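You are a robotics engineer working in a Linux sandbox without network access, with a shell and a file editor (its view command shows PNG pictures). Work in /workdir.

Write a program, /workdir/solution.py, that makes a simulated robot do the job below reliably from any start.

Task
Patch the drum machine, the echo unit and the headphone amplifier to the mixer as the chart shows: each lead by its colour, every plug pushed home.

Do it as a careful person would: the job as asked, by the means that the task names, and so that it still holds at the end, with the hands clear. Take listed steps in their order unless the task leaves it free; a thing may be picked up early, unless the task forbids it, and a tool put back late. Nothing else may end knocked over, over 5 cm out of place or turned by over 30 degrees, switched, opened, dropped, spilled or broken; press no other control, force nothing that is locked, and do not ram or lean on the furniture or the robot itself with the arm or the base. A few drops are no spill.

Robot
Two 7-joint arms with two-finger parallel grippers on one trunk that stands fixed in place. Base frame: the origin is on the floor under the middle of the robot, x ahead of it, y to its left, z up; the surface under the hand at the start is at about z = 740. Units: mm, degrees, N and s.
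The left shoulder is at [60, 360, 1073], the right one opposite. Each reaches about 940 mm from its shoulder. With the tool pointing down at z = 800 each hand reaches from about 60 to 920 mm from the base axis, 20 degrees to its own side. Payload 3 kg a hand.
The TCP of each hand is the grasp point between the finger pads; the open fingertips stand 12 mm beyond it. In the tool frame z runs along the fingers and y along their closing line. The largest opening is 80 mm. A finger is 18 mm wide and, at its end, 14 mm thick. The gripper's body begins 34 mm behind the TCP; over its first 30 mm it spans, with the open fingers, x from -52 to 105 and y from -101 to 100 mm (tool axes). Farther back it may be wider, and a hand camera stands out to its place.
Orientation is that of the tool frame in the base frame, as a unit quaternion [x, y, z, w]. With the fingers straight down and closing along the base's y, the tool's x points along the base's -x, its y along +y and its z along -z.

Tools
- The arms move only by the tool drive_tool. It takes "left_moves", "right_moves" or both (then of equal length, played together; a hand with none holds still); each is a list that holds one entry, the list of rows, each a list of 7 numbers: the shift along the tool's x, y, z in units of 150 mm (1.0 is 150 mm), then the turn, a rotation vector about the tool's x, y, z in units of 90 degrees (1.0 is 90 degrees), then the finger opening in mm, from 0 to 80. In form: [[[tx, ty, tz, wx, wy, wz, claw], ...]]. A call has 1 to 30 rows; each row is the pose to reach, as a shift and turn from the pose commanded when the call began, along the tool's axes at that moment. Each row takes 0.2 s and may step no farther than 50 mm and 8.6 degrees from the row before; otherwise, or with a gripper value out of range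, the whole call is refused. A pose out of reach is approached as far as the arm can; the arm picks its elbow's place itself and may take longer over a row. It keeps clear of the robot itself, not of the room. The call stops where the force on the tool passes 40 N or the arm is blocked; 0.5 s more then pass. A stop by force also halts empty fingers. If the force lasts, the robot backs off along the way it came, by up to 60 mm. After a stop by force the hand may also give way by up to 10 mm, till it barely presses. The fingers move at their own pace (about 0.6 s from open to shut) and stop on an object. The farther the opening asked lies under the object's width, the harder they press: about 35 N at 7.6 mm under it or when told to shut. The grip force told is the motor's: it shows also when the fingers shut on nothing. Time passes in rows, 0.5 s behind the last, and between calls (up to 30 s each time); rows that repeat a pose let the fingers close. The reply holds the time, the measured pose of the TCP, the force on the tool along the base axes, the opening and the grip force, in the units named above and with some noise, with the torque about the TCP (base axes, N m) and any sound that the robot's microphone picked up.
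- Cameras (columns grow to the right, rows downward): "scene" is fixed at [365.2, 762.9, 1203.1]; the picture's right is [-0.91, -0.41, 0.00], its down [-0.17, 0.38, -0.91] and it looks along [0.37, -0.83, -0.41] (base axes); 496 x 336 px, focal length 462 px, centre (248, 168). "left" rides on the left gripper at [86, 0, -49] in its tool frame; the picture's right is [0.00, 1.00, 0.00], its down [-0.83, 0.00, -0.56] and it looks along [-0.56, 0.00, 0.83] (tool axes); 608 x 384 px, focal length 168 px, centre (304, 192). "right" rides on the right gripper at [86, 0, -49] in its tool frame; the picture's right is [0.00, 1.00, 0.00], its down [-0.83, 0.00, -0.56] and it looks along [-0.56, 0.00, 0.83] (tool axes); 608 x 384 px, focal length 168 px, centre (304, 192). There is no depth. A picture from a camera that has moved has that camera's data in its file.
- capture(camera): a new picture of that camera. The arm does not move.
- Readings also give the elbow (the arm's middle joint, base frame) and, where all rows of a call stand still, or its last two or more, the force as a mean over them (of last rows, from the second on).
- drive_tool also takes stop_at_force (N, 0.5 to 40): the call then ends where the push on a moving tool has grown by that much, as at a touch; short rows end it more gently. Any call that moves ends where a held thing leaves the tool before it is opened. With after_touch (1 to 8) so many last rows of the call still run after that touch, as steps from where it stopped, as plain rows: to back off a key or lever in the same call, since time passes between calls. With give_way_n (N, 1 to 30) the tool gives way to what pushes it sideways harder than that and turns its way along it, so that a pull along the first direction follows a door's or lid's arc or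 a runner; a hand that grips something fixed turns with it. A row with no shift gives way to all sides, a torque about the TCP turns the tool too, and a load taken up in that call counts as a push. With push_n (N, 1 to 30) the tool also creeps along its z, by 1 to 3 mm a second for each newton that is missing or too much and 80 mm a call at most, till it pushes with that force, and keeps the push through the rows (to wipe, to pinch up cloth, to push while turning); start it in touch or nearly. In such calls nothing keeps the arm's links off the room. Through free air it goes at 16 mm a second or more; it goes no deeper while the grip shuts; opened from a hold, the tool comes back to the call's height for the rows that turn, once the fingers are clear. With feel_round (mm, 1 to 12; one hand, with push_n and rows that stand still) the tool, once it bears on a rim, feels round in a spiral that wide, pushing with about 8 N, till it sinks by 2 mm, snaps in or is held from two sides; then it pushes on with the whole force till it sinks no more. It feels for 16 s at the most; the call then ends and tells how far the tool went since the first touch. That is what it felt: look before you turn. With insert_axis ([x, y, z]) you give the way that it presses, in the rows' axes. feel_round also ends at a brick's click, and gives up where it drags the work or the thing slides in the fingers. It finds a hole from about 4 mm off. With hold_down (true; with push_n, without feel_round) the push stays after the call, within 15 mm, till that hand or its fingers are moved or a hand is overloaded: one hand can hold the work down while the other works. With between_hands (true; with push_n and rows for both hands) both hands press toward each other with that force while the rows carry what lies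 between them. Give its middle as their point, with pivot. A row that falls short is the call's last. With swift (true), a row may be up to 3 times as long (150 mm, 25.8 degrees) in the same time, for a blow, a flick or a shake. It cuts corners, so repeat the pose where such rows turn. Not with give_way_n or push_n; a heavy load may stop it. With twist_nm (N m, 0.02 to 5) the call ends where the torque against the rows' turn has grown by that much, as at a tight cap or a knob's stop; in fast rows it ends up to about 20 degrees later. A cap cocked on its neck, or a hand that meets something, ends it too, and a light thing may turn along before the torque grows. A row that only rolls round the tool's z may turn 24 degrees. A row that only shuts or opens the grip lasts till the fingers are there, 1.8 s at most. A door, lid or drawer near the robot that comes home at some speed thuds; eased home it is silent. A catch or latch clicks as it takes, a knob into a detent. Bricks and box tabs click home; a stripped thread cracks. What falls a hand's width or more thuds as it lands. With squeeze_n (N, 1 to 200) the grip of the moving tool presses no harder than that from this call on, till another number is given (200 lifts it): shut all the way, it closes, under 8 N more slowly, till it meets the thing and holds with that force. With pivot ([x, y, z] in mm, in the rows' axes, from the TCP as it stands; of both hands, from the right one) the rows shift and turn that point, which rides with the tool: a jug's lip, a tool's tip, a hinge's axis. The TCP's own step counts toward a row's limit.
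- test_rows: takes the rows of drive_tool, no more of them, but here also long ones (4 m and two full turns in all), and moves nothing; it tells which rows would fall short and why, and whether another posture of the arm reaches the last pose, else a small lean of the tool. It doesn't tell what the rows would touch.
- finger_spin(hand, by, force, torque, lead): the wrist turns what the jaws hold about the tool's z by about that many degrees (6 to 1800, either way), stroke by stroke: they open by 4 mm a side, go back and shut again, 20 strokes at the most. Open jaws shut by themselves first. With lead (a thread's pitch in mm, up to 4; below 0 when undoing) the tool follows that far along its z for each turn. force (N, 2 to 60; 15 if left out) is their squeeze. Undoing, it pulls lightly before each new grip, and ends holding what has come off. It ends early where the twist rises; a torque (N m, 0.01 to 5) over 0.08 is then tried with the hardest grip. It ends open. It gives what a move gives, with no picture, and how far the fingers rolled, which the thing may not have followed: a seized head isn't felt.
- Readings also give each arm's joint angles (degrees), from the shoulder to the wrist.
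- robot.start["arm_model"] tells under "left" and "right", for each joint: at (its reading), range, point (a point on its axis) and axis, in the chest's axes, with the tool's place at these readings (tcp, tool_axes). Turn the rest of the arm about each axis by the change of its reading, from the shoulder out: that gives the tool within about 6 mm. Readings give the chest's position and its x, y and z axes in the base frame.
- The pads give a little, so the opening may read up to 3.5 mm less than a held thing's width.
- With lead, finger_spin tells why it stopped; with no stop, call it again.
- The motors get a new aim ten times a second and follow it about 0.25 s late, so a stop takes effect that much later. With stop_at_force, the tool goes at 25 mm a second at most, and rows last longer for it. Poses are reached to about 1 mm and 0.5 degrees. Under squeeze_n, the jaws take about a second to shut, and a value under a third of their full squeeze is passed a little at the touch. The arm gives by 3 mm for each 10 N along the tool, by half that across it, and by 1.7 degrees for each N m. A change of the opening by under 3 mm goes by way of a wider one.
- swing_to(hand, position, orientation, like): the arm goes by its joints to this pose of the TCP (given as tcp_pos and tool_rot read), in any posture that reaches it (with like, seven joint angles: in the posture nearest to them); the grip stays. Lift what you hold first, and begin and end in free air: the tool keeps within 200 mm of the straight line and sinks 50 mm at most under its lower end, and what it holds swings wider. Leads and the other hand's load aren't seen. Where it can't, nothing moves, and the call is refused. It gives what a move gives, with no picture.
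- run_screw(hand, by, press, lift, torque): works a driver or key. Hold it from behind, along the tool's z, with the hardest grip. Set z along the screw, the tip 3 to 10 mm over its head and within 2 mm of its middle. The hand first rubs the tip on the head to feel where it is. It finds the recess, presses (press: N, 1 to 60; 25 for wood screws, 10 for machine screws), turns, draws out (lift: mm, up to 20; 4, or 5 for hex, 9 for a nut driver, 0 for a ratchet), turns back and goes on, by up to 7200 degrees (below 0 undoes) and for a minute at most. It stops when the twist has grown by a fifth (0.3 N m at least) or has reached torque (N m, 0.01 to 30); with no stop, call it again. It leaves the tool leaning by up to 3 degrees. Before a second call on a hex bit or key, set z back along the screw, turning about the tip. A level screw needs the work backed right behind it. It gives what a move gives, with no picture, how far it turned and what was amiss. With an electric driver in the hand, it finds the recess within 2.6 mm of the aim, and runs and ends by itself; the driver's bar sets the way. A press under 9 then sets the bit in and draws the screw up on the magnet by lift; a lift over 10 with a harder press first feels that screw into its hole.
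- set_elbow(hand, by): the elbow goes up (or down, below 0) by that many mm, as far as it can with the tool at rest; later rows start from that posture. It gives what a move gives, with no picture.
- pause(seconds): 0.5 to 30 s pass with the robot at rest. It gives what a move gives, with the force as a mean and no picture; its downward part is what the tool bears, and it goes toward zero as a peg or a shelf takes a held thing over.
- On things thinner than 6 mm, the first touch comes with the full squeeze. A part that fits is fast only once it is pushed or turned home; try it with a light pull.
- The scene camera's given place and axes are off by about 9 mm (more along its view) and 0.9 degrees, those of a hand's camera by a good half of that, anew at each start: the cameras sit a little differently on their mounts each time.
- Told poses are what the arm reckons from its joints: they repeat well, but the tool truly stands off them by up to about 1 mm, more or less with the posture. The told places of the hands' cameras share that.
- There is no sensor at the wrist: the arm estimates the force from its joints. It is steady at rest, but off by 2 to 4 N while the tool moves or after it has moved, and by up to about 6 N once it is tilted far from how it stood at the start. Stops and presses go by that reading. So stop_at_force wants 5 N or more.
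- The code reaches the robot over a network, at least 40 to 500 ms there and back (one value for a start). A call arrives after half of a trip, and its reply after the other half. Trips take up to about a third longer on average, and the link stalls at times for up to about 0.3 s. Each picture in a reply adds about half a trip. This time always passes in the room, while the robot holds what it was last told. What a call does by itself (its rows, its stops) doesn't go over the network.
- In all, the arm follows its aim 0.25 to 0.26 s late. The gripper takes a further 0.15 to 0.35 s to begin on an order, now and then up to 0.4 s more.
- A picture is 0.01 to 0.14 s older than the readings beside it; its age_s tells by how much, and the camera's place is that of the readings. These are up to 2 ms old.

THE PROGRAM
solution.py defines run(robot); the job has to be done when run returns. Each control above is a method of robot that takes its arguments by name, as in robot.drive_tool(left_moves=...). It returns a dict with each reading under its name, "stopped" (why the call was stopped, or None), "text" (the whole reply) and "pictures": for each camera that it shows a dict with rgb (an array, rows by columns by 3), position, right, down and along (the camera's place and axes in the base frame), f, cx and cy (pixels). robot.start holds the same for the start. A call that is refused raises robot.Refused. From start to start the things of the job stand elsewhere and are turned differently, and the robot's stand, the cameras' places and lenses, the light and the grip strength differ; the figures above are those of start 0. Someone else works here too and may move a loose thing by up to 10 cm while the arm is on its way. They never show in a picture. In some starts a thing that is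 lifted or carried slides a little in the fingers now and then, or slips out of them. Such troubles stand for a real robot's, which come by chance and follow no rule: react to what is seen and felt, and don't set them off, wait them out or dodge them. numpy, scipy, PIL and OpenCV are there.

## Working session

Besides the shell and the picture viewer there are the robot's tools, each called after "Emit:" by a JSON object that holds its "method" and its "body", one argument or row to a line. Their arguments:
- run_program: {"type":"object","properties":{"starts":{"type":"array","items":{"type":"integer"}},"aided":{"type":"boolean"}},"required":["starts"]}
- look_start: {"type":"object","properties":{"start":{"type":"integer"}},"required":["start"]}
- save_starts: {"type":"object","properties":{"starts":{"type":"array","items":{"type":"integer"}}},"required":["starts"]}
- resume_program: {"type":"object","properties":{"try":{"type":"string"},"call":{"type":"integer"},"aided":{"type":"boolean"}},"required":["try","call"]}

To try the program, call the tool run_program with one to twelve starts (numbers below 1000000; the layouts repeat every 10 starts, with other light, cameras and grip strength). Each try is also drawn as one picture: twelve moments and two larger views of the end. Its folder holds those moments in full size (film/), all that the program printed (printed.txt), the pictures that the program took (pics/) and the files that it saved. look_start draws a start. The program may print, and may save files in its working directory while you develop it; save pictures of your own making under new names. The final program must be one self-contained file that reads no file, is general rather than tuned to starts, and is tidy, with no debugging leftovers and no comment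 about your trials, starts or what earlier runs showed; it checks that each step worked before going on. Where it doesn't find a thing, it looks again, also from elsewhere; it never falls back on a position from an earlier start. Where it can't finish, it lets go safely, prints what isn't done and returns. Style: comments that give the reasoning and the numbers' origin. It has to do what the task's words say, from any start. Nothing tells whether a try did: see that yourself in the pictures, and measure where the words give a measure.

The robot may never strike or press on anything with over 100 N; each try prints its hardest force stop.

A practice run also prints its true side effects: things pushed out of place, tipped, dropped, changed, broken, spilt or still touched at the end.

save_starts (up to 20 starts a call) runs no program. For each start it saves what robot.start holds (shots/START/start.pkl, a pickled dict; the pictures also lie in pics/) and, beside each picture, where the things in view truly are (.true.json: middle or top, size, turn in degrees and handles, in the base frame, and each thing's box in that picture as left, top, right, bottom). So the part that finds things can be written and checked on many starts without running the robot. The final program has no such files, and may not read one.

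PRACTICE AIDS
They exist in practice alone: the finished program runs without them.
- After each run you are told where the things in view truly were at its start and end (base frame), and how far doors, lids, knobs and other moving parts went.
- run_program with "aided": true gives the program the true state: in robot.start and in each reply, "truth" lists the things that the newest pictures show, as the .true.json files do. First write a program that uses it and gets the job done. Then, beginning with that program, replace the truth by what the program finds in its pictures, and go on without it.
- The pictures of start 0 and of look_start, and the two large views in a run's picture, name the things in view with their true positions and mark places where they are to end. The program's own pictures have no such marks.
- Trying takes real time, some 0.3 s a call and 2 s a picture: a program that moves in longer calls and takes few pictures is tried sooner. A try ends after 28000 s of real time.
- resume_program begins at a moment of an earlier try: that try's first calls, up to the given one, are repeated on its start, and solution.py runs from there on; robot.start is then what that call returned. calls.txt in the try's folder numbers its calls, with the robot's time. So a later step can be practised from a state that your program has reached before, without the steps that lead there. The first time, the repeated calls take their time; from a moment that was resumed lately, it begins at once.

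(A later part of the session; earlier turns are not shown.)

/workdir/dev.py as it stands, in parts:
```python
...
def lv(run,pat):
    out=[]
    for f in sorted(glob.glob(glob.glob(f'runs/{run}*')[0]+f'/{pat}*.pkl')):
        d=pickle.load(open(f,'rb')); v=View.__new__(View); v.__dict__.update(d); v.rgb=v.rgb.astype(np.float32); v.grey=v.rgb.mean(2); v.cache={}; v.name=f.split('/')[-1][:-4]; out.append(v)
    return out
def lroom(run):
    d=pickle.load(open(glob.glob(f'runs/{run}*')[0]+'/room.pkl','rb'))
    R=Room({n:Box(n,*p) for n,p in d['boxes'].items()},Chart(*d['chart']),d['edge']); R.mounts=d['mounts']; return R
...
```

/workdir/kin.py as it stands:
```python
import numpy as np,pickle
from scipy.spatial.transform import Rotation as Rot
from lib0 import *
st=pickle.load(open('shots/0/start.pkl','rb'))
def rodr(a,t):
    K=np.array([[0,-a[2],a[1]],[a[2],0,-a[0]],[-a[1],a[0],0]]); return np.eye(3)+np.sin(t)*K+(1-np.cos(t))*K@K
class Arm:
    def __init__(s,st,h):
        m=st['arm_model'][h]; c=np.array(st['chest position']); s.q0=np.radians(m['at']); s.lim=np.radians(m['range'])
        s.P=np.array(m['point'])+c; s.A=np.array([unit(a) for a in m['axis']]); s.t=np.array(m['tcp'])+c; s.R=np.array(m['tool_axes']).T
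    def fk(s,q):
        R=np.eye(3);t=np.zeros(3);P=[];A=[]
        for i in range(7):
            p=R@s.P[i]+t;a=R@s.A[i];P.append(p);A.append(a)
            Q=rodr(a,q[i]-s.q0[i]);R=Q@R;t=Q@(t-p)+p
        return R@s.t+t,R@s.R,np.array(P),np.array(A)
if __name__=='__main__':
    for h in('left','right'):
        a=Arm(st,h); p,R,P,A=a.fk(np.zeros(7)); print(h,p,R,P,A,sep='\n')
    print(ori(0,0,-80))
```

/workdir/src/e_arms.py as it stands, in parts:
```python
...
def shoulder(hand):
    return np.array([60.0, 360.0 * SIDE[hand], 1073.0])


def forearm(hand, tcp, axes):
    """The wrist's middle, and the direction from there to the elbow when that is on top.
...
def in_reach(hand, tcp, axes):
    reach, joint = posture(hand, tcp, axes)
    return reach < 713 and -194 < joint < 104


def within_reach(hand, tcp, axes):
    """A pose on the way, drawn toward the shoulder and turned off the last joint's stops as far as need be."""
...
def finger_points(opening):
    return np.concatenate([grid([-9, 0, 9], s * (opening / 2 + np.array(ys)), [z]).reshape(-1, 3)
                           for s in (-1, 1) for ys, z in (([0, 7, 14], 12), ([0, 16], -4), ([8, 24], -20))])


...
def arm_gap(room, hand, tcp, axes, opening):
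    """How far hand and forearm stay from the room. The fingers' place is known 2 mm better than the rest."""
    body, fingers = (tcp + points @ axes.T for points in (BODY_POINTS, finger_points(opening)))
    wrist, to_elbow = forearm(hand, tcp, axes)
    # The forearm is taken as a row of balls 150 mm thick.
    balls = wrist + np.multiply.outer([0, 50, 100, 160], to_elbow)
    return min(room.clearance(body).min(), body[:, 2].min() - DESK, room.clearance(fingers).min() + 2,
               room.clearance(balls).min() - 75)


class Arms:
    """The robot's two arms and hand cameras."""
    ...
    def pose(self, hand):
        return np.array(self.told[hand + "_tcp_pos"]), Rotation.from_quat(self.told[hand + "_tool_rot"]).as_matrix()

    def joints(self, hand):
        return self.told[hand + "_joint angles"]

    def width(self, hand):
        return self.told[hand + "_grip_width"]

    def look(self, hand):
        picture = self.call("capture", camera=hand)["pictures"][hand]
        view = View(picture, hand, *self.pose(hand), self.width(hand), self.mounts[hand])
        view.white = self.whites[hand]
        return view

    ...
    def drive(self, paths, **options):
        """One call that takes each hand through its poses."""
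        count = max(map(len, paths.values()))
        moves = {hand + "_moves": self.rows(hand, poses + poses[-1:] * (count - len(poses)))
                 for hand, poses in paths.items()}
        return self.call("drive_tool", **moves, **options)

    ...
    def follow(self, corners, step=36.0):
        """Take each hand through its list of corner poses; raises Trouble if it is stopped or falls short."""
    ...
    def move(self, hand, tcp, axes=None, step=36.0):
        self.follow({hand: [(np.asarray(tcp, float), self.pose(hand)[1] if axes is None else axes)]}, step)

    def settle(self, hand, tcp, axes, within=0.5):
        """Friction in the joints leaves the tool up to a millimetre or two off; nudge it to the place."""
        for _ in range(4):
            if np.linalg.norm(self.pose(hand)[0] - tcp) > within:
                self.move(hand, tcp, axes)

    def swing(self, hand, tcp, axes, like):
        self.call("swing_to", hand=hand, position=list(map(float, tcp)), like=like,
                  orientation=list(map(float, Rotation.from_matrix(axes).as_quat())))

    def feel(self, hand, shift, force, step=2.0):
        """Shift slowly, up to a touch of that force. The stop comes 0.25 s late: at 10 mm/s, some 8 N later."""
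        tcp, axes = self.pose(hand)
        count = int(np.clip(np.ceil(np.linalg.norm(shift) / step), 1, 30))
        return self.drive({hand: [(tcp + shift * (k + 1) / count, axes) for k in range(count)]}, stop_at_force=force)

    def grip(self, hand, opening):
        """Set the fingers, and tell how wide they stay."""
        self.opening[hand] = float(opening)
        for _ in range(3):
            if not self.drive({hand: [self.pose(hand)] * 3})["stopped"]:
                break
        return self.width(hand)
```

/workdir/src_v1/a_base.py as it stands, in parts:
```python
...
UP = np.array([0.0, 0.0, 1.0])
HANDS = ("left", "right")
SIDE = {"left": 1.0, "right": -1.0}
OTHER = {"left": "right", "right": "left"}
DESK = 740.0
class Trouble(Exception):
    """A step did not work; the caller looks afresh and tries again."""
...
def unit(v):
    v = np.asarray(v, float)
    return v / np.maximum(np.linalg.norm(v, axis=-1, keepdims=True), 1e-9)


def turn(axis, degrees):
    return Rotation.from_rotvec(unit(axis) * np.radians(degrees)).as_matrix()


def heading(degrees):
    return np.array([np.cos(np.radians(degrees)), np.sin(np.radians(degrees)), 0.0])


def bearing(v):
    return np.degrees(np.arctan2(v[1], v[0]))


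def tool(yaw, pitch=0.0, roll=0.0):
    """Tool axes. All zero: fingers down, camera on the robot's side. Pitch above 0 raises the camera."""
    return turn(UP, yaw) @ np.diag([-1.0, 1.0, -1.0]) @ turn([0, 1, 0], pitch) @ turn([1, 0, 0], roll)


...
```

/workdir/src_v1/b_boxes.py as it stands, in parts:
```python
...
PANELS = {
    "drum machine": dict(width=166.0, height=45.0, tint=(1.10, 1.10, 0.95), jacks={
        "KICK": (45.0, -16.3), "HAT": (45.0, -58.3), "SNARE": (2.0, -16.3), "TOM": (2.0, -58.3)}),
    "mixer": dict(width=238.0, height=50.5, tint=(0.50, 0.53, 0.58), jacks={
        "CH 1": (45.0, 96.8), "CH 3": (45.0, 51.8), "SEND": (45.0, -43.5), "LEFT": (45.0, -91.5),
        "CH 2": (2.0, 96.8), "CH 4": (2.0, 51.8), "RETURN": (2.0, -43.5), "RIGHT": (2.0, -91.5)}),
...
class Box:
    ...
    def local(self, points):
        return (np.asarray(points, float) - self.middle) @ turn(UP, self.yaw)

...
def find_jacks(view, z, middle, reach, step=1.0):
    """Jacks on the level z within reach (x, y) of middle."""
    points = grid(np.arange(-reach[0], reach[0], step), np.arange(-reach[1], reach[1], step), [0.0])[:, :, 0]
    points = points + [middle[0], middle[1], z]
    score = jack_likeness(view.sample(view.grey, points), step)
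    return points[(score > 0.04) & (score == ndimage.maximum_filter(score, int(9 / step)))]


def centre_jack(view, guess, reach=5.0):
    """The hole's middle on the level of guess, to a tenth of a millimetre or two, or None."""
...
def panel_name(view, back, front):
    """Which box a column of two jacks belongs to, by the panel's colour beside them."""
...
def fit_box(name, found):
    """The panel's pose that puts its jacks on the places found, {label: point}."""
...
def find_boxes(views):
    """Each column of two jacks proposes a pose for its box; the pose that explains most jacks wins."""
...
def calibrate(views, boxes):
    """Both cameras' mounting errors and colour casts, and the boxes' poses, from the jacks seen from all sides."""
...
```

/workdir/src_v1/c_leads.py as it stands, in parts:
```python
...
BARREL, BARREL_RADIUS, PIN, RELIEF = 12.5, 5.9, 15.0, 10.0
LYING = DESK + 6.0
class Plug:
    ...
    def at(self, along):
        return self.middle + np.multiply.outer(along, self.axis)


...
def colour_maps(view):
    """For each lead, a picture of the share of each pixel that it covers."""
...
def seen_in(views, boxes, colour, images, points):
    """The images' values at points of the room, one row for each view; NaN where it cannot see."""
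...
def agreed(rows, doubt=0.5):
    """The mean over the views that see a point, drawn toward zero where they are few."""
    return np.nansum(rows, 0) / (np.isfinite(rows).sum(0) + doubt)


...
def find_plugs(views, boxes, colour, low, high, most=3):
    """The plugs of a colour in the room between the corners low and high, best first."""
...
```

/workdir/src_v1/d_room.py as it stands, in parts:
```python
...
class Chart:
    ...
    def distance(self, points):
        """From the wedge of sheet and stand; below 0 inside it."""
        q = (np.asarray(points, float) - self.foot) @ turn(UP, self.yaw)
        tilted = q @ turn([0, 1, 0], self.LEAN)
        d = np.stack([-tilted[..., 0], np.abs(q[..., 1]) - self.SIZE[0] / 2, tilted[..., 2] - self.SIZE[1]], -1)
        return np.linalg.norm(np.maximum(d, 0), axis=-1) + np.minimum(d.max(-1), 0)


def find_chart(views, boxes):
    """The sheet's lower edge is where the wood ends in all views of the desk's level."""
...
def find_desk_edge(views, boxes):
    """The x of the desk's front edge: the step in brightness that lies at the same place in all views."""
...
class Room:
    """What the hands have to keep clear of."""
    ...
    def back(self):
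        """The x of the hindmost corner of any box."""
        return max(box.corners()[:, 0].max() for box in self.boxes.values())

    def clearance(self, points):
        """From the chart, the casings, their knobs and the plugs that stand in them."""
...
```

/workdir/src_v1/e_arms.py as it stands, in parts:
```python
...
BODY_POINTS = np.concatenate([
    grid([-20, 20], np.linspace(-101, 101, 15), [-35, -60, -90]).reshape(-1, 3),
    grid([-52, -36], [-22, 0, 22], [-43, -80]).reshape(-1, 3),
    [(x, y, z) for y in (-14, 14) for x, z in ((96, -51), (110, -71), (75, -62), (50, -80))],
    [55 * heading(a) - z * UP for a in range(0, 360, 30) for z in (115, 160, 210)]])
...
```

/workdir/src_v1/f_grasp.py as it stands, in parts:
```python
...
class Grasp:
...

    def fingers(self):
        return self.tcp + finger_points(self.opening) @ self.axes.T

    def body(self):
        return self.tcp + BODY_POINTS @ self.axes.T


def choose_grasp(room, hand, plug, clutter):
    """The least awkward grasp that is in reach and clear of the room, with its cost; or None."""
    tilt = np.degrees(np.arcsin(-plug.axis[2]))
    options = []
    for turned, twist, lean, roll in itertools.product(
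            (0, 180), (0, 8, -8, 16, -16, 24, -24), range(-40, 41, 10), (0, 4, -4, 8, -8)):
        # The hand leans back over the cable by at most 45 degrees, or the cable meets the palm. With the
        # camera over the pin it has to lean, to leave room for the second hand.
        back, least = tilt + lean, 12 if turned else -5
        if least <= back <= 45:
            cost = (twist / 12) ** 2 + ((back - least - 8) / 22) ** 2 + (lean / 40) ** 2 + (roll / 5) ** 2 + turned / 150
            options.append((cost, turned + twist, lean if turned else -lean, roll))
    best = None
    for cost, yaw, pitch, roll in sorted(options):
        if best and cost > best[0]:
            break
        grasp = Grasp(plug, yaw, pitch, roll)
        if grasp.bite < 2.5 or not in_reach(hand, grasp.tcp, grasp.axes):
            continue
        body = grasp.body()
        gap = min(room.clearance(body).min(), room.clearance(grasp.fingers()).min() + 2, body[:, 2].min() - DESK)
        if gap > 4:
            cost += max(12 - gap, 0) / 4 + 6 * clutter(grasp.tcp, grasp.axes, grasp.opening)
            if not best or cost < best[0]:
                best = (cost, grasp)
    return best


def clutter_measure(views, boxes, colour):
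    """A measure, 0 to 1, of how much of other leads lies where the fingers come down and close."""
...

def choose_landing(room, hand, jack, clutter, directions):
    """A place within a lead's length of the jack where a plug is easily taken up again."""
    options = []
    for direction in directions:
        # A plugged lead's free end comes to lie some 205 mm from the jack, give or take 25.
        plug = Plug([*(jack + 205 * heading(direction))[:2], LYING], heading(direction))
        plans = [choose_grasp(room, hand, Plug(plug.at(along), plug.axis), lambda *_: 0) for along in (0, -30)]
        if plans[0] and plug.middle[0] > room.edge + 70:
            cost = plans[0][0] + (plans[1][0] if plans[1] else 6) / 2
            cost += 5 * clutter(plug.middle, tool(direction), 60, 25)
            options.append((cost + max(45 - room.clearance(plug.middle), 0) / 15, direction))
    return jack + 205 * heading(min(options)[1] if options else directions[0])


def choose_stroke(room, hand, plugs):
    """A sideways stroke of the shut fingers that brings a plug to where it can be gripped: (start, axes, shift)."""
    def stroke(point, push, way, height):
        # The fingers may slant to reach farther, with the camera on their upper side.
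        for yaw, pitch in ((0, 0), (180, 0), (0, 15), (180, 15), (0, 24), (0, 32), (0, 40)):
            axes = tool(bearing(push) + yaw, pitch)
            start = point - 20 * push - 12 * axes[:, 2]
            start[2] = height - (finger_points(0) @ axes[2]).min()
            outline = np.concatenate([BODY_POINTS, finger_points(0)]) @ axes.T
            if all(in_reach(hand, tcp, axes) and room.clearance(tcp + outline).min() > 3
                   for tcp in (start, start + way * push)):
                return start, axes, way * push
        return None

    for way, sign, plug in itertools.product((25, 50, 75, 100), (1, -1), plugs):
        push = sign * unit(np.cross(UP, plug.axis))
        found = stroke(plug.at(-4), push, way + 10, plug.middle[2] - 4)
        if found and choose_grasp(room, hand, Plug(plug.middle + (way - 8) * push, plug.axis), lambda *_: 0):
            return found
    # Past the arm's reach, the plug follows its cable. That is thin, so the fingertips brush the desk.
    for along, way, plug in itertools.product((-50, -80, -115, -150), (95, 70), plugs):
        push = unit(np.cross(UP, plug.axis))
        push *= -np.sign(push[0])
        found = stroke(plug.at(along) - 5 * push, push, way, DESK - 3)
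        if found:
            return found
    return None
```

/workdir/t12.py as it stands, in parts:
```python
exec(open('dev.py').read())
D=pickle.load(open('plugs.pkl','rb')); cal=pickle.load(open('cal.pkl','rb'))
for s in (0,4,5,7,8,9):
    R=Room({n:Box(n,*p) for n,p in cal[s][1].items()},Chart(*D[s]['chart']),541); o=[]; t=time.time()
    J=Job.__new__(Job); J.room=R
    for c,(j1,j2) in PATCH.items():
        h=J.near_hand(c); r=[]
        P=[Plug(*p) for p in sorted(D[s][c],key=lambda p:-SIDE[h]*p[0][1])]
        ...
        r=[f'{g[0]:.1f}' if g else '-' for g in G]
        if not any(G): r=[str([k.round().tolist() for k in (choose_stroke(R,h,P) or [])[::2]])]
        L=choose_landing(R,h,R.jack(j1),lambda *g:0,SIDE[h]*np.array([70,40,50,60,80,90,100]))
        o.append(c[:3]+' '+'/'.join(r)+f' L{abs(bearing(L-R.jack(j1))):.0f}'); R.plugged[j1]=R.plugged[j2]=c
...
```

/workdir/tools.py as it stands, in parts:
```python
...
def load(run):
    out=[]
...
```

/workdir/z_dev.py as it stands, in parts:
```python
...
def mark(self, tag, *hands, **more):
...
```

```bash
cd /workdir; python - <<'E'
import re
s=open('src/f_grasp.py').read()
s=s.replace('''
    def fingers(self):
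        return self.tcp + finger_points(self.opening) @ self.axes.T

    def body(self):
        return self.tcp + BODY_POINTS @ self.axes.T
''','')
s=s.replace('''        body = grasp.body()
        gap = min(room.clearance(body).min(), room.clearance(grasp.fingers()).min() + 2, body[:, 2].min() - DESK)
''','''        gap = arm_gap(room, hand, grasp.tcp, grasp.axes, grasp.opening)
''')
s=s.replace('def choose_grasp(room, hand, plug, clutter):','def choose_grasp(room, hand, plug, clutter=None):')
s=s.replace('''            cost += max(12 - gap, 0) / 4 + 6 * clutter(grasp.tcp, grasp.axes, grasp.opening)
''','''            cost += max(12 - gap, 0) / 4 + (6 * clutter(grasp.tcp, grasp.axes, grasp.opening) if clutter else 0)
''')
s=s.replace(', lambda *_: 0)',')')
s=s.replace('''            outline = np.concatenate([BODY_POINTS, finger_points(0)]) @ axes.T
            if all(in_reach(hand, tcp, axes) and room.clearance(tcp + outline).min() > 3
                   for tcp in (start, start + way * push)):
''','''            if all(in_reach(hand, tcp, axes) and arm_gap(room, hand, tcp + 5 * UP, axes, 0) > 5
                   for tcp in (start, start + way * push)):
''')
s=s.replace("itertools.product((-50, -80, -115, -150), (95, 70), plugs)","itertools.product((-50, -80, -115, -150), (95, 70, 50), plugs)")
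open('src/f_grasp.py','w').write(s)

s=open('src/d_room.py').read()
s+='''
    def track(self, box, views):
        """A box is loose: put it where its open jacks show now. It stays unless another pose explains more of them."""
        labels = [label for label in box.panel["jacks"] if (box.name, label) not in self.plugged]
        holes = [centre_jack(view, hole, 3.0) for view in views
                 for hole in find_jacks(view, box.middle[2], box.middle, (170, 230))
                 if panel_name(view, hole, hole - heading(box.yaw)) == box.name]
        holes = np.array([hole for hole in holes if hole is not None]).reshape(-1, 3)

        def explained(pose):
            gaps = {label: np.linalg.norm(holes - pose.jack(label), axis=1) for label in labels}
            return {label: holes[gap.argmin()] for label, gap in gaps.items() if (gap < 6).any()}

        poses = [box] + [Box(box.name, hole - turn(UP, yaw) @ [*box.panel["jacks"][label], 0], yaw)
                         for hole in holes for label in labels for yaw in box.yaw + np.arange(-30, 31, 6)]
        best = max(poses, key=lambda pose: len(explained(pose)) - np.linalg.norm(pose.middle - box.middle) / 200
                   - abs(pose.yaw - box.yaw) / 100)
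        if len(explained(best)) > 1:
            best = fit_box(box.name, explained(best))
        box.middle, box.yaw = best.middle, best.yaw
'''
open('src/d_room.py','w').write(s)
E
cat > src/g_job.py <<'E'


# ---------------------------------------------------------------- the job

# The chart, back row of jacks first: the hand leans over the front row to reach it.
PATCH = {
    "yellow": (("drum machine", "HAT"), ("mixer", "CH 3")),
    "red": (("drum machine", "KICK"), ("mixer", "CH 1")),
    "green": (("drum machine", "TOM"), ("mixer", "CH 4")),
    "orange": (("drum machine", "SNARE"), ("mixer", "CH 2")),
    "blue": (("echo unit", "IN"), ("mixer", "SEND")),
    "purple": (("echo unit", "OUT"), ("mixer", "RETURN")),
    "pink": (("headphone amp", "LEFT"), ("mixer", "LEFT")),
    "black": (("headphone amp", "RIGHT"), ("mixer", "RIGHT")),
}

# Poses (x, y, z, yaw, pitch, roll) for the left and the right hand that show the desk from many sides.
SURVEY = [
    ((680, 260, 900, 0, 15, 0), (680, -240, 900, 0, 15, 0)),
    ((690, 90, 900, 0, 15, 0), (690, -420, 900, 0, 15, 0)),
    ((790, 240, 900, 0, 0, 0), (790, -260, 900, 0, 0, 0)),
    ((720, 150, 880, -80, 10, 0), (720, -330, 880, 80, 10, 0)),
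    ((700, 230, 920, 60, 10, -15), (700, -300, 920, -60, 10, 15)),
    ((640, 150, 860, 0, -15, 0), (640, -300, 860, 0, -15, 0)),
    ((740, 30, 930, 0, 0, 0), (740, -450, 930, 0, 0, 0)),
    ((740, 350, 930, 0, 0, 0), (740, -130, 930, 0, 0, 0)),
]
CRUISE = DESK + 240.0  # over the loops of plugged leads
LEAN = 22.0            # of the hand as it plugs in: the cable passes the palm, the camera clears the knobs
HOLD = 20.0            # from the barrel's face back to the TCP: the fingertips end 5.5 mm over the panel
TIP_UP = 12.0          # of a plug that is handed over
LEAD = 338.0           # from barrel to barrel


def on_barrel(width):
    """The pads give a little: the 12 mm barrel reads 11, a pin or a cable 2.5."""
    return 9.3 < width < 12.8


class Job:
    def __init__(self, robot):
        self.arms = Arms(robot)
        self.room = None
        self.landings = {}                                    # colour: where its free end was put down
        self.missed = {colour: [] for colour in PATCH}        # colour: places where a grasp has failed
        self.offsets = dict.fromkeys(HANDS, np.zeros(3))      # hand: TCP from the hole when the pin is in it

    # ------------------------------------------------------------ getting about

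    def route(self, hand, tcp, axes, height=CRUISE):
        """Up, across and down."""
        here, now = self.arms.pose(hand)
        corners = [within_reach(hand, [*here[:2], max(here[2], height)], now),
                   within_reach(hand, [*tcp[:2], max(tcp[2], height)], axes)]
        return corners + [(np.array(tcp, float), axes)]

    def travel(self, hand, tcp, axes, height=CRUISE):
        self.arms.follow({hand: self.route(hand, tcp, axes, height)})

    def park(self, *hands):
        """Out to the side. The elbow creeps round from move to move, and is put back on top here."""
        places = {hand: np.array([690.0, 520 * SIDE[hand], 1030.0]) for hand in hands}
        self.arms.follow({hand: self.route(hand, places[hand], tool(0)) for hand in hands})
        for hand in hands:
            if abs(self.arms.joints(hand)[2]) > 10:
                self.arms.swing(hand, places[hand], tool(0), like=[-14, 20, 0, 105, 0, 55, -14])

    # ------------------------------------------------------------ looking

    def survey(self, shift):
        views = []
        for poses in SURVEY:
            self.arms.follow({hand: [within_reach(hand, np.add(p[:3], shift), tool(*p[3:]))]
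                              for hand, p in zip(HANDS, poses)})
            views += [self.arms.look(hand) for hand in HANDS]
        boxes = find_boxes([views[2], views[1]])
        if len(boxes) < len(PANELS):
            boxes = {**find_boxes([views[i] for i in (0, 3, 12, 13, 15)]), **boxes}
        if len(boxes) < len(PANELS):
            raise Trouble("not all four boxes were found")
        self.arms.mounts, self.arms.whites, boxes = calibrate(views, boxes)
        for view in views:
            view.white = self.arms.whites[view.hand]
        chart = find_chart([views[i] for i in (2, 3, 4, 5, 12, 15)], boxes)
        if chart is None:
            raise Trouble("the chart was not found")
        self.room = Room(boxes, chart, find_desk_edge([views[i] for i in (0, 1, 2, 3, 10, 11)], boxes))

    def scan(self, hand, places):
        """Look down at the desk from these places of the TCP."""
        views = []
        self.arms.opening[hand] = 80.0
        for place in places:
            self.travel(hand, *within_reach(hand, place, tool(0)), place[2] if views else CRUISE)
            views.append(self.arms.look(hand))
        return views

    def loose_plugs(self, views, colour, low, high):
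        """Without the plugs that are in, and without dark things beyond the desk or a lead's length."""
        room = self.room
        anchors = [room.jack(key) for key in PATCH[colour] if key in room.plugged]
        return [p for p in find_plugs(views, room.boxes, colour, low, high)
                if room.chart.distance(p.middle) > 3 and p.middle[0] > room.edge + 10
                and all(np.linalg.norm(p.middle - anchor) < LEAD - 30 for anchor in anchors)
                and all(np.linalg.norm(p.middle - room.jack(key) - BARREL * UP) > 22 for key in room.plugged)]

    def search(self, hand, colour, jack, wide):
        """The loose plugs of a colour and the views that show them: first where the lead is likely to lie."""
        side, edge = SIDE[hand], self.room.edge
        if colour in self.landings:
            x, y, _ = self.landings[colour]
            places = [(x + 35, y + side * out, DESK + 195) for out in (65, -35)]
        else:
            places = [(790, jack[1] + side * out, DESK + 180) for out in (270, 160, 30, -110)]
        views, ys = self.scan(hand, places), [place[1] for place in places]
        plugs = self.loose_plugs(views, colour, (edge, min(ys) - 130, LYING), (980, max(ys) + 130, LYING + 20))
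        if wide or not plugs:
            ys = jack[1] + side * np.array([-200, -70, 60, 190, 320])
            views += self.scan(hand, [(660, y, CRUISE) for y in ys] + [(780, y, CRUISE) for y in ys[::-2]])
            for box in self.room.boxes.values():
                self.room.track(box, [v for v in views if np.linalg.norm(v.eye - box.middle) < 300])
            plugs = self.loose_plugs(views, colour, (edge, jack[1] - 450, LYING), (980, jack[1] + 450, DESK + 100))
        if not plugs:
            raise Trouble(f"no loose {colour} plug in sight")
        return plugs, views

    # ------------------------------------------------------------ a lead under a box

    def trapping_box(self, views, colour, plugs):
        """The box that stands on this lead, its side, and how far from its back the cable goes in; or None."""
        depths = np.arange(0.0, 90)
        for box, side in itertools.product(self.room.boxes.values(), (-1, 1)):
            # One plug lies beside the box, and its cable heads for it.
            if not any(box.distance(p.middle) < 170 and side * box.local(p.middle)[1] > box.half[1]
                       and box.local(p.middle)[0] < box.half[0] and side * p.axis[1] > 0 for p in plugs):
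                continue
            wall = np.array([[box.place(box.half[0] - d, side * (box.half[1] + out)) for d in depths] for out in (4, 6)])
            wall[..., 2] = DESK + 2
            shown = agreed(seen_in(views, self.room.boxes, colour, [colour_maps(v)[colour] for v in views], wall)).mean(0)
            # Short of the foot's middle, 12 mm in, a cable slides out by itself.
            if shown.max() - np.median(shown) > 0.3 and shown.argmax() > 8:
                return box, side, depths[shown.argmax()]
        return None

    def free_lead(self, box, side, depth):
        """One hand tips the box up by a plug that is home in it, while the other sweeps the cable out behind."""
        arms, hand = self.arms, "left" if side > 0 else "right"
        helper, ahead = OTHER[hand], heading(box.yaw)
        handles = [key for key in self.room.plugged if key[0] == box.name]
        if not handles:
            raise Trouble(f"the {box.name} stands on a lead and has no plug yet to lift it by")
        jack = self.room.jack(max(handles, key=lambda key: box.panel["jacks"][key[1]][0]))
        leaning = tool(box.yaw - 90 * side, -25)
        start = box.place(box.half[0] - depth - 38, side * (box.half[1] + 25))
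        start[2] = DESK - 3 - (finger_points(0) @ leaning[2]).min()
        self.touch_down(hand, start, leaning)
        axes, tcp = tool(box.yaw, -LEAN), jack + HOLD * UP
        arms.opening[helper] = 26.0
        self.travel(helper, tcp + 40 * UP - 45 * ahead, axes)
        arms.follow({helper: [(tcp + 8 * UP - 22 * ahead, axes), (tcp, axes)]}, step=8)
        try:
            if not on_barrel(arms.grip(helper, 0)):
                raise Trouble("the standing plug was missed")
            # The box tips 9 degrees on its front feet, 12 mm in from the edge. The plug has some
            # 8 degrees of play in its jack, so the hand rolls by more to bring the far corner up too.
            feet = box.place(12 - box.half[0], 0, DESK - box.middle[2])
            tip = turn(heading(box.yaw + 90), -9)
            roll = turn(ahead, 13 * side) @ tip
            arms.move(helper, feet + tip @ (jack - feet) + roll @ (HOLD * UP), roll @ axes, step=3)
            self.mark("lifted", *HANDS)
            arms.move(hand, arms.pose(hand)[0] + (depth + 56) * ahead + 0.5 * UP, leaning, step=8)
            self.mark("shifted", hand)
        finally:
            if self.holds(helper):
                arms.move(helper, tcp + 2 * UP, axes, step=3)
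                arms.feel(helper, -14 * UP, 14)
        self.let_go(helper)
        self.park(helper)
        self.lift_off(hand, ahead)
        self.mark("back", hand)

    # ------------------------------------------------------------ taking a plug from the desk

    def touch_down(self, hand, tcp, axes):
        self.arms.opening[hand] = 0.0
        self.travel(hand, *within_reach(hand, tcp - 24 * axes[:, 2], axes))
        self.arms.feel(hand, tcp - self.arms.pose(hand)[0], 6, step=1.5)

    def lift_off(self, hand, stroke):
        tcp, axes = self.arms.pose(hand)
        self.arms.follow({hand: [within_reach(hand, tcp - 4 * unit(stroke) + up * UP, axes) for up in (10, 60)]}, step=14)

    def rake(self, hand, start, axes, shift):
        self.touch_down(hand, start, axes)
        self.arms.move(hand, self.arms.pose(hand)[0] + shift + 0.5 * UP, axes, step=8)
        self.mark("raked", hand)
        self.lift_off(hand, shift)

    def take(self, hand, colour, grasp, clutter):
        """Look at the plug from close by and grip its barrel; returns the plug in the tool's axes."""
        arms = self.arms
        arms.opening[hand] = grasp.opening
        self.travel(hand, *within_reach(hand, grasp.tcp - 105 * grasp.axes[:, 2], grasp.axes))
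        views = [arms.look(hand)]
        arms.move(hand, *within_reach(hand, grasp.tcp - 42 * grasp.axes[:, 2], grasp.axes))
        views.append(arms.look(hand))
        low, high = grasp.plug.middle - [18, 18, 10], grasp.plug.middle + [18, 18, 10]
        plugs = self.loose_plugs(views, colour, np.maximum(low, [0, -np.inf, LYING]), high)
        plan = plugs and choose_grasp(self.room, hand, plugs[0], clutter)
        if not plan:
            raise Trouble(f"the {colour} plug is not as it seemed from afar")
        grasp = plan[1]
        arms.opening[hand] = grasp.opening
        arms.move(hand, *within_reach(hand, grasp.tcp - 42 * grasp.axes[:, 2], grasp.axes))
        arms.move(hand, grasp.tcp - 14 * grasp.axes[:, 2], grasp.axes, step=12)
        arms.feel(hand, grasp.tcp - arms.pose(hand)[0], 12)
        if arms.grip(hand, 0) > 12.8:
            # Another lead's cable lies alongside; the fingertips pass over its 4 mm.
            arms.grip(hand, grasp.opening)
            arms.settle(hand, grasp.tcp + 3.2 * UP, grasp.axes)
            arms.grip(hand, 0)
        if not on_barrel(arms.width(hand)):
            arms.grip(hand, grasp.opening)
            raise Trouble(f"the fingers did not shut on the {colour} barrel alone")
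        self.mark("taken", hand)
        tcp, axes = arms.pose(hand)
        arms.move(hand, tcp + 20 * UP, step=10)
        return Plug(grasp.held.middle + (grasp.tcp - tcp) @ axes * [1, 0, 1], grasp.held.axis)

    # ------------------------------------------------------------ turning it in the hand

    def regrip(self, hand, held, place):
        """A plug from the desk lies across the fingers. The other hand holds its pin while this one
        comes again from behind. The pin is turned a quarter in between, so that each hand's closing
        centres it in one direction."""
        arms, helper, side = self.arms, OTHER[hand], SIDE[hand]
        yaw = -102 * side
        plug = Plug(place, -tool(yaw, 90 - TIP_UP)[:, 2])
        slant = np.degrees(np.arctan2(held.axis[0], held.axis[2]))
        # The helper's camera keeps to the side where the first hand's camera is not.
        if slant < 0:
            showing, holding = tool(yaw, -90 - TIP_UP - slant), tool(yaw, 90 - TIP_UP)
        else:
            showing, holding = tool(yaw + 180, 90 + TIP_UP - slant), tool(yaw + 180, TIP_UP - 90)
        turned, taking = tool(yaw, 90 - TIP_UP) @ turn(UP, -90 * side), tool(yaw + 180, 90 + TIP_UP - LEAN)
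        shown = place - showing @ held.middle
        here, now = arms.pose(hand)
        # The cable stays behind the boxes until it hangs free.
        behind = self.room.back() + 45
        rise = [(max(here[0], behind), here[1], max(here[2], DESK + 120)),
                (behind, (here[1] + shown[1]) / 2, max(here[2], shown[2] - 40))]
        arms.follow({hand: [within_reach(hand, p, now) for p in rise] + [(shown, showing)]})
        if not on_barrel(arms.width(hand)):
            raise Trouble("the plug slipped out")
        arms.opening[helper] = 30.0
        arms.follow({helper: [(plug.at(150), holding), (plug.at(80), holding)]})
        plug.middle = arms.pose(hand)[0] + arms.pose(hand)[1] @ held.middle
        self.mark("shown", hand, helper)
        # If the fingers shut on the barrel's edge, the plug sticks out farther than thought.
        for gap in (2.5, 6.0, 10.0):
            arms.move(helper, plug.at(BARREL + 12 + gap), holding, step=14)
            arms.settle(helper, plug.at(BARREL + 12 + gap), holding)
            if arms.grip(helper, 0) < 6:
                break
            arms.grip(helper, 30)
        if not 1.2 < arms.width(helper) < 6:
            raise Trouble("the second hand missed the pin")
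        arms.grip(hand, 40)
        self.mark("vise", hand, helper)
        vise, clear = arms.pose(helper)[0], plug.at(-95) + 110 * UP
        arms.follow({hand: [within_reach(hand, *pose) for pose in (
            (shown - 45 * showing[:, 2], showing), (clear, showing), (clear, taking))]})
        arms.move(helper, vise, turned)
        tcp = arms.pose(helper)[0] - (12 + max(gap - 2, 2.5) + HOLD) * plug.axis
        arms.move(hand, *within_reach(hand, tcp + 40 * taking[:, 0] - 35 * taking[:, 2], taking))
        self.mark("behind", hand, helper)
        arms.move(hand, tcp, taking, step=10)
        arms.settle(hand, tcp, taking)
        if not on_barrel(arms.grip(hand, 0)):
            raise Trouble("the plug was not taken back")
        arms.grip(helper, 30)
        self.mark("retaken", hand, helper)
        arms.move(helper, vise + 60 * plug.axis, step=20)
        arms.move(helper, vise + 150 * plug.axis)
        self.park(helper)

    # ------------------------------------------------------------ plugging in

    def lay_end(self, hand, axes, landing):
        """Lower the lead's hanging end onto the desk, so that it falls over away from the boxes."""
        # The cable hangs some 45 mm behind the fingers, and its end touches down with the hand 240 mm up.
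        x, y, _ = landing - 45 * unit(axes[:, 2] * [1, 1, 0])
        here = self.arms.pose(hand)[0]
        corners = [(here[0], y, here[2]), (x, y, here[2]), (x, y, DESK + 240)]
        return [within_reach(hand, p, axes) for p in corners]

    def aim(self, hand, key, landing):
        """Bring the plug over its jack, pin down, and find the hole; returns it and the tool's axes."""
        arms, box = self.arms, self.room.boxes[key[0]]
        axes, hover = tool(box.yaw, -LEAN), self.room.jack(key) - 30 * heading(box.yaw)
        if landing is None:
            corners = [within_reach(hand, [*hover[:2], arms.pose(hand)[0][2] - 30], axes)]
        else:
            corners = self.lay_end(hand, axes, landing)
        for height, yaw in ((50, 0), (100, 14), (100, -14)):
            corners.append(within_reach(hand, hover + (HOLD + PIN + height) * UP, tool(box.yaw + yaw, -LEAN)))
            arms.follow({hand: corners}, step=24)
            if not on_barrel(arms.width(hand)):
                raise Trouble("the plug slipped out")
            self.mark("hover", hand)
            self.room.track(box, [arms.look(hand)])
            axes, jack, corners = tool(box.yaw + yaw, -LEAN), self.room.jack(key), []
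            arms.move(hand, jack + (HOLD + PIN + 22) * UP, axes, step=16)
            hole = centre_jack(arms.look(hand), jack, 9.0)
            if hole is not None:
                box.middle += hole - jack
                return hole, axes
        raise Trouble(f"{key[1]} of the {key[0]} is not in sight")

    def push_home(self, hand, hole, axes):
        """Lower the pin into the hole and push until the jack snaps, at about 10 N; False if it does not."""
        arms = self.arms

        def short():
            return arms.pose(hand)[0][2] - hole[2] - HOLD

        def snapped(reply):
            self.mark("push", hand, reply=reply, hole=hole)
            return "snap" in str(reply.get("heard"))

        arms.settle(hand, hole + self.offsets[hand] + (HOLD + PIN + 9) * UP, axes, 0.4)
        home = snapped(arms.feel(hand, -(short() + 4) * UP, 8))
        if not home and short() > 5:
            down = list(map(float, -UP @ axes))
            home = snapped(arms.drive({hand: [arms.pose(hand)] * 2}, push_n=16, feel_round=6, insert_axis=down))
            if not home and short() > 7:
                return False
        home = snapped(arms.feel(hand, -(max(short(), 0) + 14) * UP, 16)) or home
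        if not home:
            # The fingertips may have met the panel first: take the barrel higher up.
            arms.grip(hand, 18)
            arms.move(hand, arms.pose(hand)[0] + 6 * UP, step=4)
            return on_barrel(arms.grip(hand, 0)) and snapped(arms.feel(hand, -20 * UP, 22))
        # The two arms' small errors put each pin off the TCP in much the same way.
        self.offsets[hand] = (self.offsets[hand] + (arms.pose(hand)[0] - hole) * [1, 1, 0]) / 2
        return True

    def let_go(self, hand):
        """Back off a standing plug toward the robot, where its cable is not, and rise."""
        arms = self.arms
        arms.grip(hand, 20)
        tcp, axes = arms.pose(hand)
        arms.move(hand, tcp - 30 * axes[:, 2], step=10)
        arms.follow({hand: [(tcp - 90 * axes[:, 2], axes), within_reach(hand, [tcp[0] - 35, tcp[1], CRUISE], tool(0))]})

    # ------------------------------------------------------------ lead by lead

    def near_hand(self, colour):
        outer, inner = PATCH[colour]
        return "left" if self.room.jack(outer)[1] > self.room.jack(inner)[1] else "right"

    def open_ends(self, colour):
        return [key for key in PATCH[colour] if key not in self.room.plugged]

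    def anchor(self, colour):
        """The jack that holds the lead, or else the first one that it goes to."""
        return self.room.jack(min(PATCH[colour], key=lambda key: key not in self.room.plugged))

    def plug_one(self, colour, wide):
        """Put one more plug of this lead in, or clear the way for it."""
        room, hand, ends = self.room, self.near_hand(colour), self.open_ends(colour)
        side, key, tethered, anchor = SIDE[hand], ends[0], len(ends) == 1, self.anchor(colour)
        if abs(self.arms.joints(hand)[2]) > 40:
            self.park(hand)
        plugs, views = self.search(hand, colour, anchor, wide)
        trap = not tethered and self.trapping_box(views, colour, plugs)
        if trap:
            return self.free_lead(*trap)
        clutter = clutter_measure(views, room.boxes, colour)
        plans = [choose_grasp(room, hand, plug, clutter) for plug in plugs
                 if all(np.linalg.norm(plug.middle - place) > 12 for place in self.missed[colour])]
        plans = [(cost + 15 * (1 - grasp.plug.score), grasp) for cost, grasp in filter(None, plans)]
        self.mark("plans", plugs=plugs, plans=plans)
        if not plans:
            self.missed[colour] = []
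            stroke = choose_stroke(room, hand, plugs[:2])
            if stroke is None:
                raise Trouble(f"the {colour} plug lies where the hand cannot get at it")
            return self.rake(hand, *stroke)
        grasp = min(plans, key=lambda plan: plan[0])[1]
        self.missed[colour].append(grasp.plug.middle)
        held = self.take(hand, colour, grasp, clutter)
        self.missed[colour] = []
        if tethered:
            place, landing = [min(anchor[0] + 20, 710), np.clip(anchor[1] - side * 70, -300, 300), DESK + 290], None
        else:
            place, landing = [750.0, 200 * side, DESK + 360], choose_landing(room, hand, anchor, clutter)
        for _ in range(2):
            self.regrip(hand, held, np.array(place))
            if self.push_home(hand, *self.aim(hand, key, landing)):
                room.plugged[key] = colour
                self.landings[colour] = landing
                self.let_go(hand)
                self.mark("left", hand)
                return None
            self.arms.move(hand, self.arms.pose(hand)[0] + 60 * UP, step=10)
            axis = turn([0, 1, 0], LEAN) @ UP
            held = Plug((HOLD - BARREL) * axis, axis)
        raise Trouble(f"the {colour} plug did not go into {key[1]}")

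    def holds(self, hand):
        return self.arms.opening[hand] == 0 and self.arms.width(hand) > 1.2

    def lay_down(self, hand, colour):
        """Put the held lead on the desk behind the boxes, stretched out as far as it is free."""
        near, anchor = self.near_hand(colour), self.anchor(colour)
        x, out = self.room.back() + 55, SIDE[hand] * np.array([0, 1, 0])
        spot = np.array([x, anchor[1], DESK + 48]) + (170 if hand == near else 120) * out
        # The hand slants toward its shoulder, to reach that far.
        axes = tool(bearing(shoulder(hand) - spot), 20)
        if len(self.open_ends(colour)) == 1:
            self.travel(hand, *within_reach(hand, spot, axes))
        else:
            spot += 100 * out
            self.travel(hand, *within_reach(hand, spot - 280 * out + 320 * UP, axes), DESK + 370)
            self.arms.move(hand, *within_reach(hand, spot, axes), step=24)

    def recover(self, colour):
        """Lay down whatever is held, and bring both hands clear."""
        arms = self.arms
        keeper = max((hand for hand in HANDS if self.holds(hand)), key=arms.width, default=None)
        for hand in sorted(HANDS, key=lambda hand: hand == keeper):
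            for attempt in range(2):
                try:
                    if hand == keeper and attempt == 0:
                        self.lay_down(hand, colour)
                    if arms.opening[hand] == 0:
                        arms.grip(hand, 24)
                    tcp, axes = arms.pose(hand)
                    arms.move(hand, *within_reach(hand, tcp - 70 * axes[:, 2] + 40 * attempt * UP, axes), step=14)
                    self.park(hand)
                    break
                except Trouble as trouble:
                    print(f"The {hand} hand was held up on its way clear: {trouble}")

    def inspect(self):
        """Look at all panels once more: a jack whose hole shows in two pictures has lost its plug."""
        for hand in HANDS:
            keys = [key for key, colour in self.room.plugged.items() if self.near_hand(colour) == hand]
            ys = [self.room.jack(key)[1] for key in keys]
            views = self.scan(hand, [(660, y, CRUISE) for y in np.linspace(min(ys), max(ys), 4)]) if keys else []
            self.park(hand)
            for key in keys:
                if sum(centre_jack(view, self.room.jack(key), 5.0) is not None for view in views) > 1:
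                    print(f"{key[1]} of the {key[0]} is open again")
                    del self.room.plugged[key]

    def patch_all(self):
        """A lead that has failed three times waits for the others, which may be what is in its way."""
        setbacks, steps, wide, last = dict.fromkeys(PATCH, 0), dict.fromkeys(PATCH, 0), False, None
        while todo := [colour for colour in PATCH if self.open_ends(colour) and steps[colour] < 12]:
            colour = min(todo, key=lambda colour: setbacks[colour] // 3)
            steps[colour] += 1
            try:
                if last and self.near_hand(last) != self.near_hand(colour):
                    self.park(self.near_hand(last))
                self.plug_one(colour, wide and colour == last)
                wide = False
            except Trouble as trouble:
                print(f"{colour} lead: {trouble}")
                self.mark("trouble", *HANDS)
                self.recover(colour)
                setbacks[colour] += 1
                wide = True
            last = colour


def run(robot):
    job = Job(robot)
    job.survey((0, 0, 0))
    job.park(*HANDS)
    job.patch_all()
E
python - <<'E'
s=open('/workdir/src/f_grasp.py').read()
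s=s.replace('def choose_landing(room, hand, jack, clutter, directions):','def choose_landing(room, hand, jack, clutter):')
s=s.replace('''    options = []
    for direction in directions:
''','''    options, directions = [], SIDE[hand] * np.array([70, 40, 50, 60, 80, 90, 100])
    for direction in directions:
''')
open('/workdir/src/f_grasp.py','w').write(s)
s=open('/workdir/src/g_job.py').read()
s=s.replace('''        if colour in self.landings:
''','''        if self.landings.get(colour) is not None:
''')
open('/workdir/src/g_job.py','w').write(s)
E
sed -i 's/,lambda \*g:0,SIDE\[h\]\*np.array(\[70,40,50,60,80,90,100\]))/,lambda *g:0)/; s/for s in (0,4,5,7,8,9)/for s in range(10)/' t12.py; time python t12.py
```

```text
0 yel [[868.0, 39.0, 752.0], [-66.0, 24.0, -0.0]] L50|red 1.8/- L50|gre 1.9/- L40|ora 0.0/4.8 L40|blu 0.0/3.7 L50|pur 0.0/2.0 L40|pin 0.0/2.6 L100|bla 3.1/- L100 4
1 yel 0.0/2.1 L50|red 1.1/- L50|gre 3.3/- L90|ora 0.0/- L40|blu 0.0/2.0 L80|pur 0.0/1.7 L40|pin 0.7/2.6 L100|bla 3.1/4.0 L100 2
2 yel 0.0/2.7 L50|red 0.0/7.4 L50|gre 3.3/- L80|ora 0.0/- L40|blu 1.9/- L90|pur 0.0/2.2 L40|pin 0.0/0.0 L100|bla 1.9/2.6 L100 2
3 yel 0.0/3.4 L50|red 0.0/- L50|gre 7.7/- L80|ora 0.0/- L40|blu 0.0/- L60|pur 1.6/- L40|pin 0.5/- L100|bla 1.9/- L100 3
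4 yel 0.0/3.1 L50|red 0.0/3.1 L50|gre [] L80|ora 0.0/5.1 L40|blu 0.0/2.4 L40|pur 1.1/- L40|pin 0.0/2.2 L100|bla 4.4/- L100 4
5 yel 0.0/- L50|red 0.0/- L50|gre [[923.0, 198.0, 757.0], [-59.0, 13.0, 0.0]] L80|ora 0.0/- L40|blu 0.0/- L90|pur 0.9/- L90|pin 0.0/1.9 L100|bla -/8.6 L90 2
6 yel 0.0/4.2 L50|red 0.0/1.7 L50|gre 3.3/- L80|ora 0.0/- L40|blu 0.0/2.6 L40|pur 0.0/2.5 L40|pin 0.2/- L100|bla 0.0/0.7 L100 3
7 yel 0.7/- L50|red 0.5/- L50|gre 0.0/4.5 L50|ora 0.0/- L40|blu [] L60|pur 0.1/2.0 L40|pin 0.0/0.4 L100|bla [[886.0, -199.0, 757.0], [-35.0, -4.0, 0.0]] L90 4
8 yel 0.0/1.9 L40|red 0.0/- L40|gre 0.7/- L80|ora 0.0/- L40|blu 0.0/2.6 L60|pur 0.0/1.8 L50|pin 0.0/5.1 L100|bla [] L90 3
9 yel 0.0/- L50|red 0.0/- L40|gre [[896.0, 196.0, 757.0], [-60.0, -1.0, 0.0]] L90|ora 0.0/- L40|blu 0.0/6.7 L60|pur 0.0/1.4 L40|pin 0.0/1.9 L100|bla 3.1/0.2 L100 3
real	0m31.739s
user	0m31.647s
sys	0m0.094s
```

```bash
cd /workdir; cat > t17.py <<'E'
exec(open('dev.py').read())
R=lroom('013_start4'); st=pickle.load(open('runs/013_start4/state0264.pkl','rb')); R.plugged=st['plugged']
v=lv('013_start4','v063')[0]; print(v.tcp, v.told['left_joint angles'], v.told['left_elbow'])
def balls(R,h,p,a):
    w,e=forearm(h,p,a); return w,R.clearance(w+np.multiply.outer([0,50,100,160],e))
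print(balls(R,'left',v.tcp,v.tool))
import kin
A=kin.Arm(kin.st,'left'); p,Rm,P,Ax=A.fk(np.radians(v.told['left_joint angles'])); print(p,P[4:], R.clearance(P[4:]))
print(R.boxes['drum machine'].middle,[R.jack(k) for k in R.plugged])
D=pickle.load(open('plugs.pkl','rb'))
for s,c in ((4,'green'),(7,'blue'),(8,'black'),(7,'black')): print(s,c,[(np.round(p[0]),round(bearing(p[1]))) for p in D[s][c]],D[s]['chart'])
E
python t17.py; grep -h -A1 "  rake" runs/013*/printed.txt | cut -c1-120 | grep rake | head
```

```text
[890.4 282.  757.6] [-9.3, 73.3, 16.2, 66.2, -43.8, 2.9, -157.4] [385.0, 390.0, 1088.1]
(array([690.16, 303.81, 857.71]), array([ 71.66,  88.47, 119.58, 161.04]))
[890.83 282.31 757.92] [[703.72 352.14 861.41]
 [703.72 352.14 861.41]
 [826.69 294.67 833.64]] [ 83.52  83.52 102.07]
[665.7  235.89 785.54] [array([707.89, 175.52, 785.54]), array([691.55,  45.28, 790.64]), array([709.88, 217.47, 785.54]), array([695.36,  90.12, 790.64])]
4 green [(array([872.,  32., 746.]), -98), (array([929., 357., 746.]), 80)] (array([990.4, -72. , 740. ]), np.float64(9.0))
7 blue [(array([ 736., -252.,  746.]), 87)] (array([ 921.38, -232.  ,  740.  ]), np.float64(6.0))
8 black [(array([ 878., -160.,  746.]), 92), (array([ 887., -493.,  746.]), -88)] (array([ 907.17, -234.  ,  740.  ]), np.float64(2.0))
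7 black [(array([ 912., -529.,  746.]), -84), (array([ 870., -197.,  746.]), 96)] (array([ 921.38, -232.  ,  740.  ]), np.float64(6.0))
  rake left [866.2  40.4 751.9] [ 0.5 -0.2 -0.8] [-66.1  22.9  -0. ]
  [v035_l_raked t=104 c=70 w=0.0 F=[5.4, -1.9, 5.0]]
  rake left [933.5 274.9 752. ] [ 0.6 -0.1 -0.8] [-68.9  12.1   0. ]
  rake left [932.8 275.2 752. ] [ 0.6 -0.1 -0.8] [-68.8  12.6   0. ]
  rake left [694.8 244.1 754. ] [ 0.  0. -1.] [46.8 37.6 -0. ]
  [v027_l_raked t=149 c=83 w=0.0 F=[-1.5, -0.8, 0.3]] (array([-20.7,  11.8,   6.6]), -164.0, 89)
  rake left [669.  195.9 754. ] [ 0.  0. -1.] [48.1 35.8 -0. ]
  [v027_l_raked t=137 c=81 w=0.0 F=[-0.5, -3.0, 0.7]] (array([-21.4, -22.5,   9.1]), 150.0, 90) (array([-20.4,   8.1,   
  rake left [661.5 204.7 754. ] [ 0.  0. -1.] [48.1 35.9 -0. ]
  [v058_l_raked t=523 c=303 w=0.0 F=[0.1, -2.7, 0.9]] (array([-18.2, -10.3,   5.7]), 173.0, 75)
```

```bash
cd /workdir; python - <<'E'
s=open('src/e_arms.py').read()
s=s.replace('''    # The forearm is taken as a row of balls 150 mm thick.
    balls = wrist + np.multiply.outer([0, 50, 100, 160], to_elbow)
''','''    # The forearm is a row of balls 120 mm thick. Its end is wider, and dips when the wrist bends sideways.
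    balls = wrist + np.multiply.outer([0, 50, 100, 160], to_elbow)
    radius = 60 + 35 * abs(unit(np.cross(to_elbow, axes[:, 2]))[2])
''').replace("room.clearance(balls).min() - 75)","room.clearance(balls).min() - radius)")
open('src/e_arms.py','w').write(s)
s=open('src/f_grasp.py').read()
i=s.index('def choose_stroke')
s=s[:i]+'''def finger_pose(tips, axes, height):
    """The pose with the shut fingertips over a place, and their lowest corner at that height."""
    tcp = tips - 12 * axes[:, 2]
    return np.array([*tcp[:2], height - (finger_points(0) @ axes[2]).min()]), axes


def choose_stroke(room, hand, plugs):
    """A sideways stroke of the shut fingers that brings a plug to where it can be gripped, as a list of poses."""
    def stroke(point, push, way, height):
        # The fingers slant no more than they must to reach, with the camera on their upper side.
        for yaw in bearing(push) + np.array([0, 180]):
            poses = []
            for tips in point + np.multiply.outer(np.linspace(-19, way - 19, 4), push):
                slants = (finger_pose(tips, tool(yaw, pitch), height) for pitch in range(0, 43, 6))
                poses += itertools.islice((pose for pose in slants if in_reach(hand, *pose)
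                                           and arm_gap(room, hand, pose[0] + 5 * UP, pose[1], 0) > 4), 1)
            if len(poses) == 4:
                return poses
        return None

    for way, sign, plug in itertools.product((25, 50, 75, 100), (1, -1), plugs):
        push = sign * unit(np.cross(UP, plug.axis))
        found = stroke(plug.at(-4), push, way + 10, plug.middle[2] - 4)
        if found and choose_grasp(room, hand, Plug(plug.middle + (way - 8) * push, plug.axis)):
            return found
    # Past the arm's reach, the plug follows its cable. That is thin, so the fingertips brush the desk.
    for along, way, plug in itertools.product((-50, -80, -115, -150), (110, 80, 50), plugs):
        push = unit(np.cross(UP, plug.axis))
        push *= -np.sign(push[0])
        found = stroke(plug.at(along) - 5 * push, push, way, DESK - 3)
        if found:
            return found
    return None
'''
open('src/f_grasp.py','w').write(s)
s=open('t12.py').read()
s=s.replace("[k.round().tolist() for k in (choose_stroke(R,h,P) or [])[::2]]","[(k[0].round().astype(int).tolist(),round(np.degrees(np.arccos(-k[1][2,2])))) for k in (choose_stroke(R,h,P) or [])[::3]]")
open('t12.py','w').write(s)
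E
time python t12.py | grep -o "^[0-9]\|[a-z]* \[.*\]"
```

```text
0
yel [([844, -22, 752], 36), ([801, -6, 751], 12)]
1
2
3
4
gre [([926, 241, 752], 36), ([824, 259, 749], 0)]
5
gre [([922, 198, 757], 42), ([869, 210, 756], 12)]
6
7
blu [] L60|pur 0.1/2.0 L40|pin 0.0/0.4 L100|bla [([886, -199, 756], 18), ([854, -203, 755], 6)]
8
bla [([891, -164, 757], 30), ([836, -166, 755], 6)]
9
gre [([895, 196, 757], 24), ([839, 195, 755], 6)]
real	0m30.580s
user	0m30.723s
sys	0m0.050s
```

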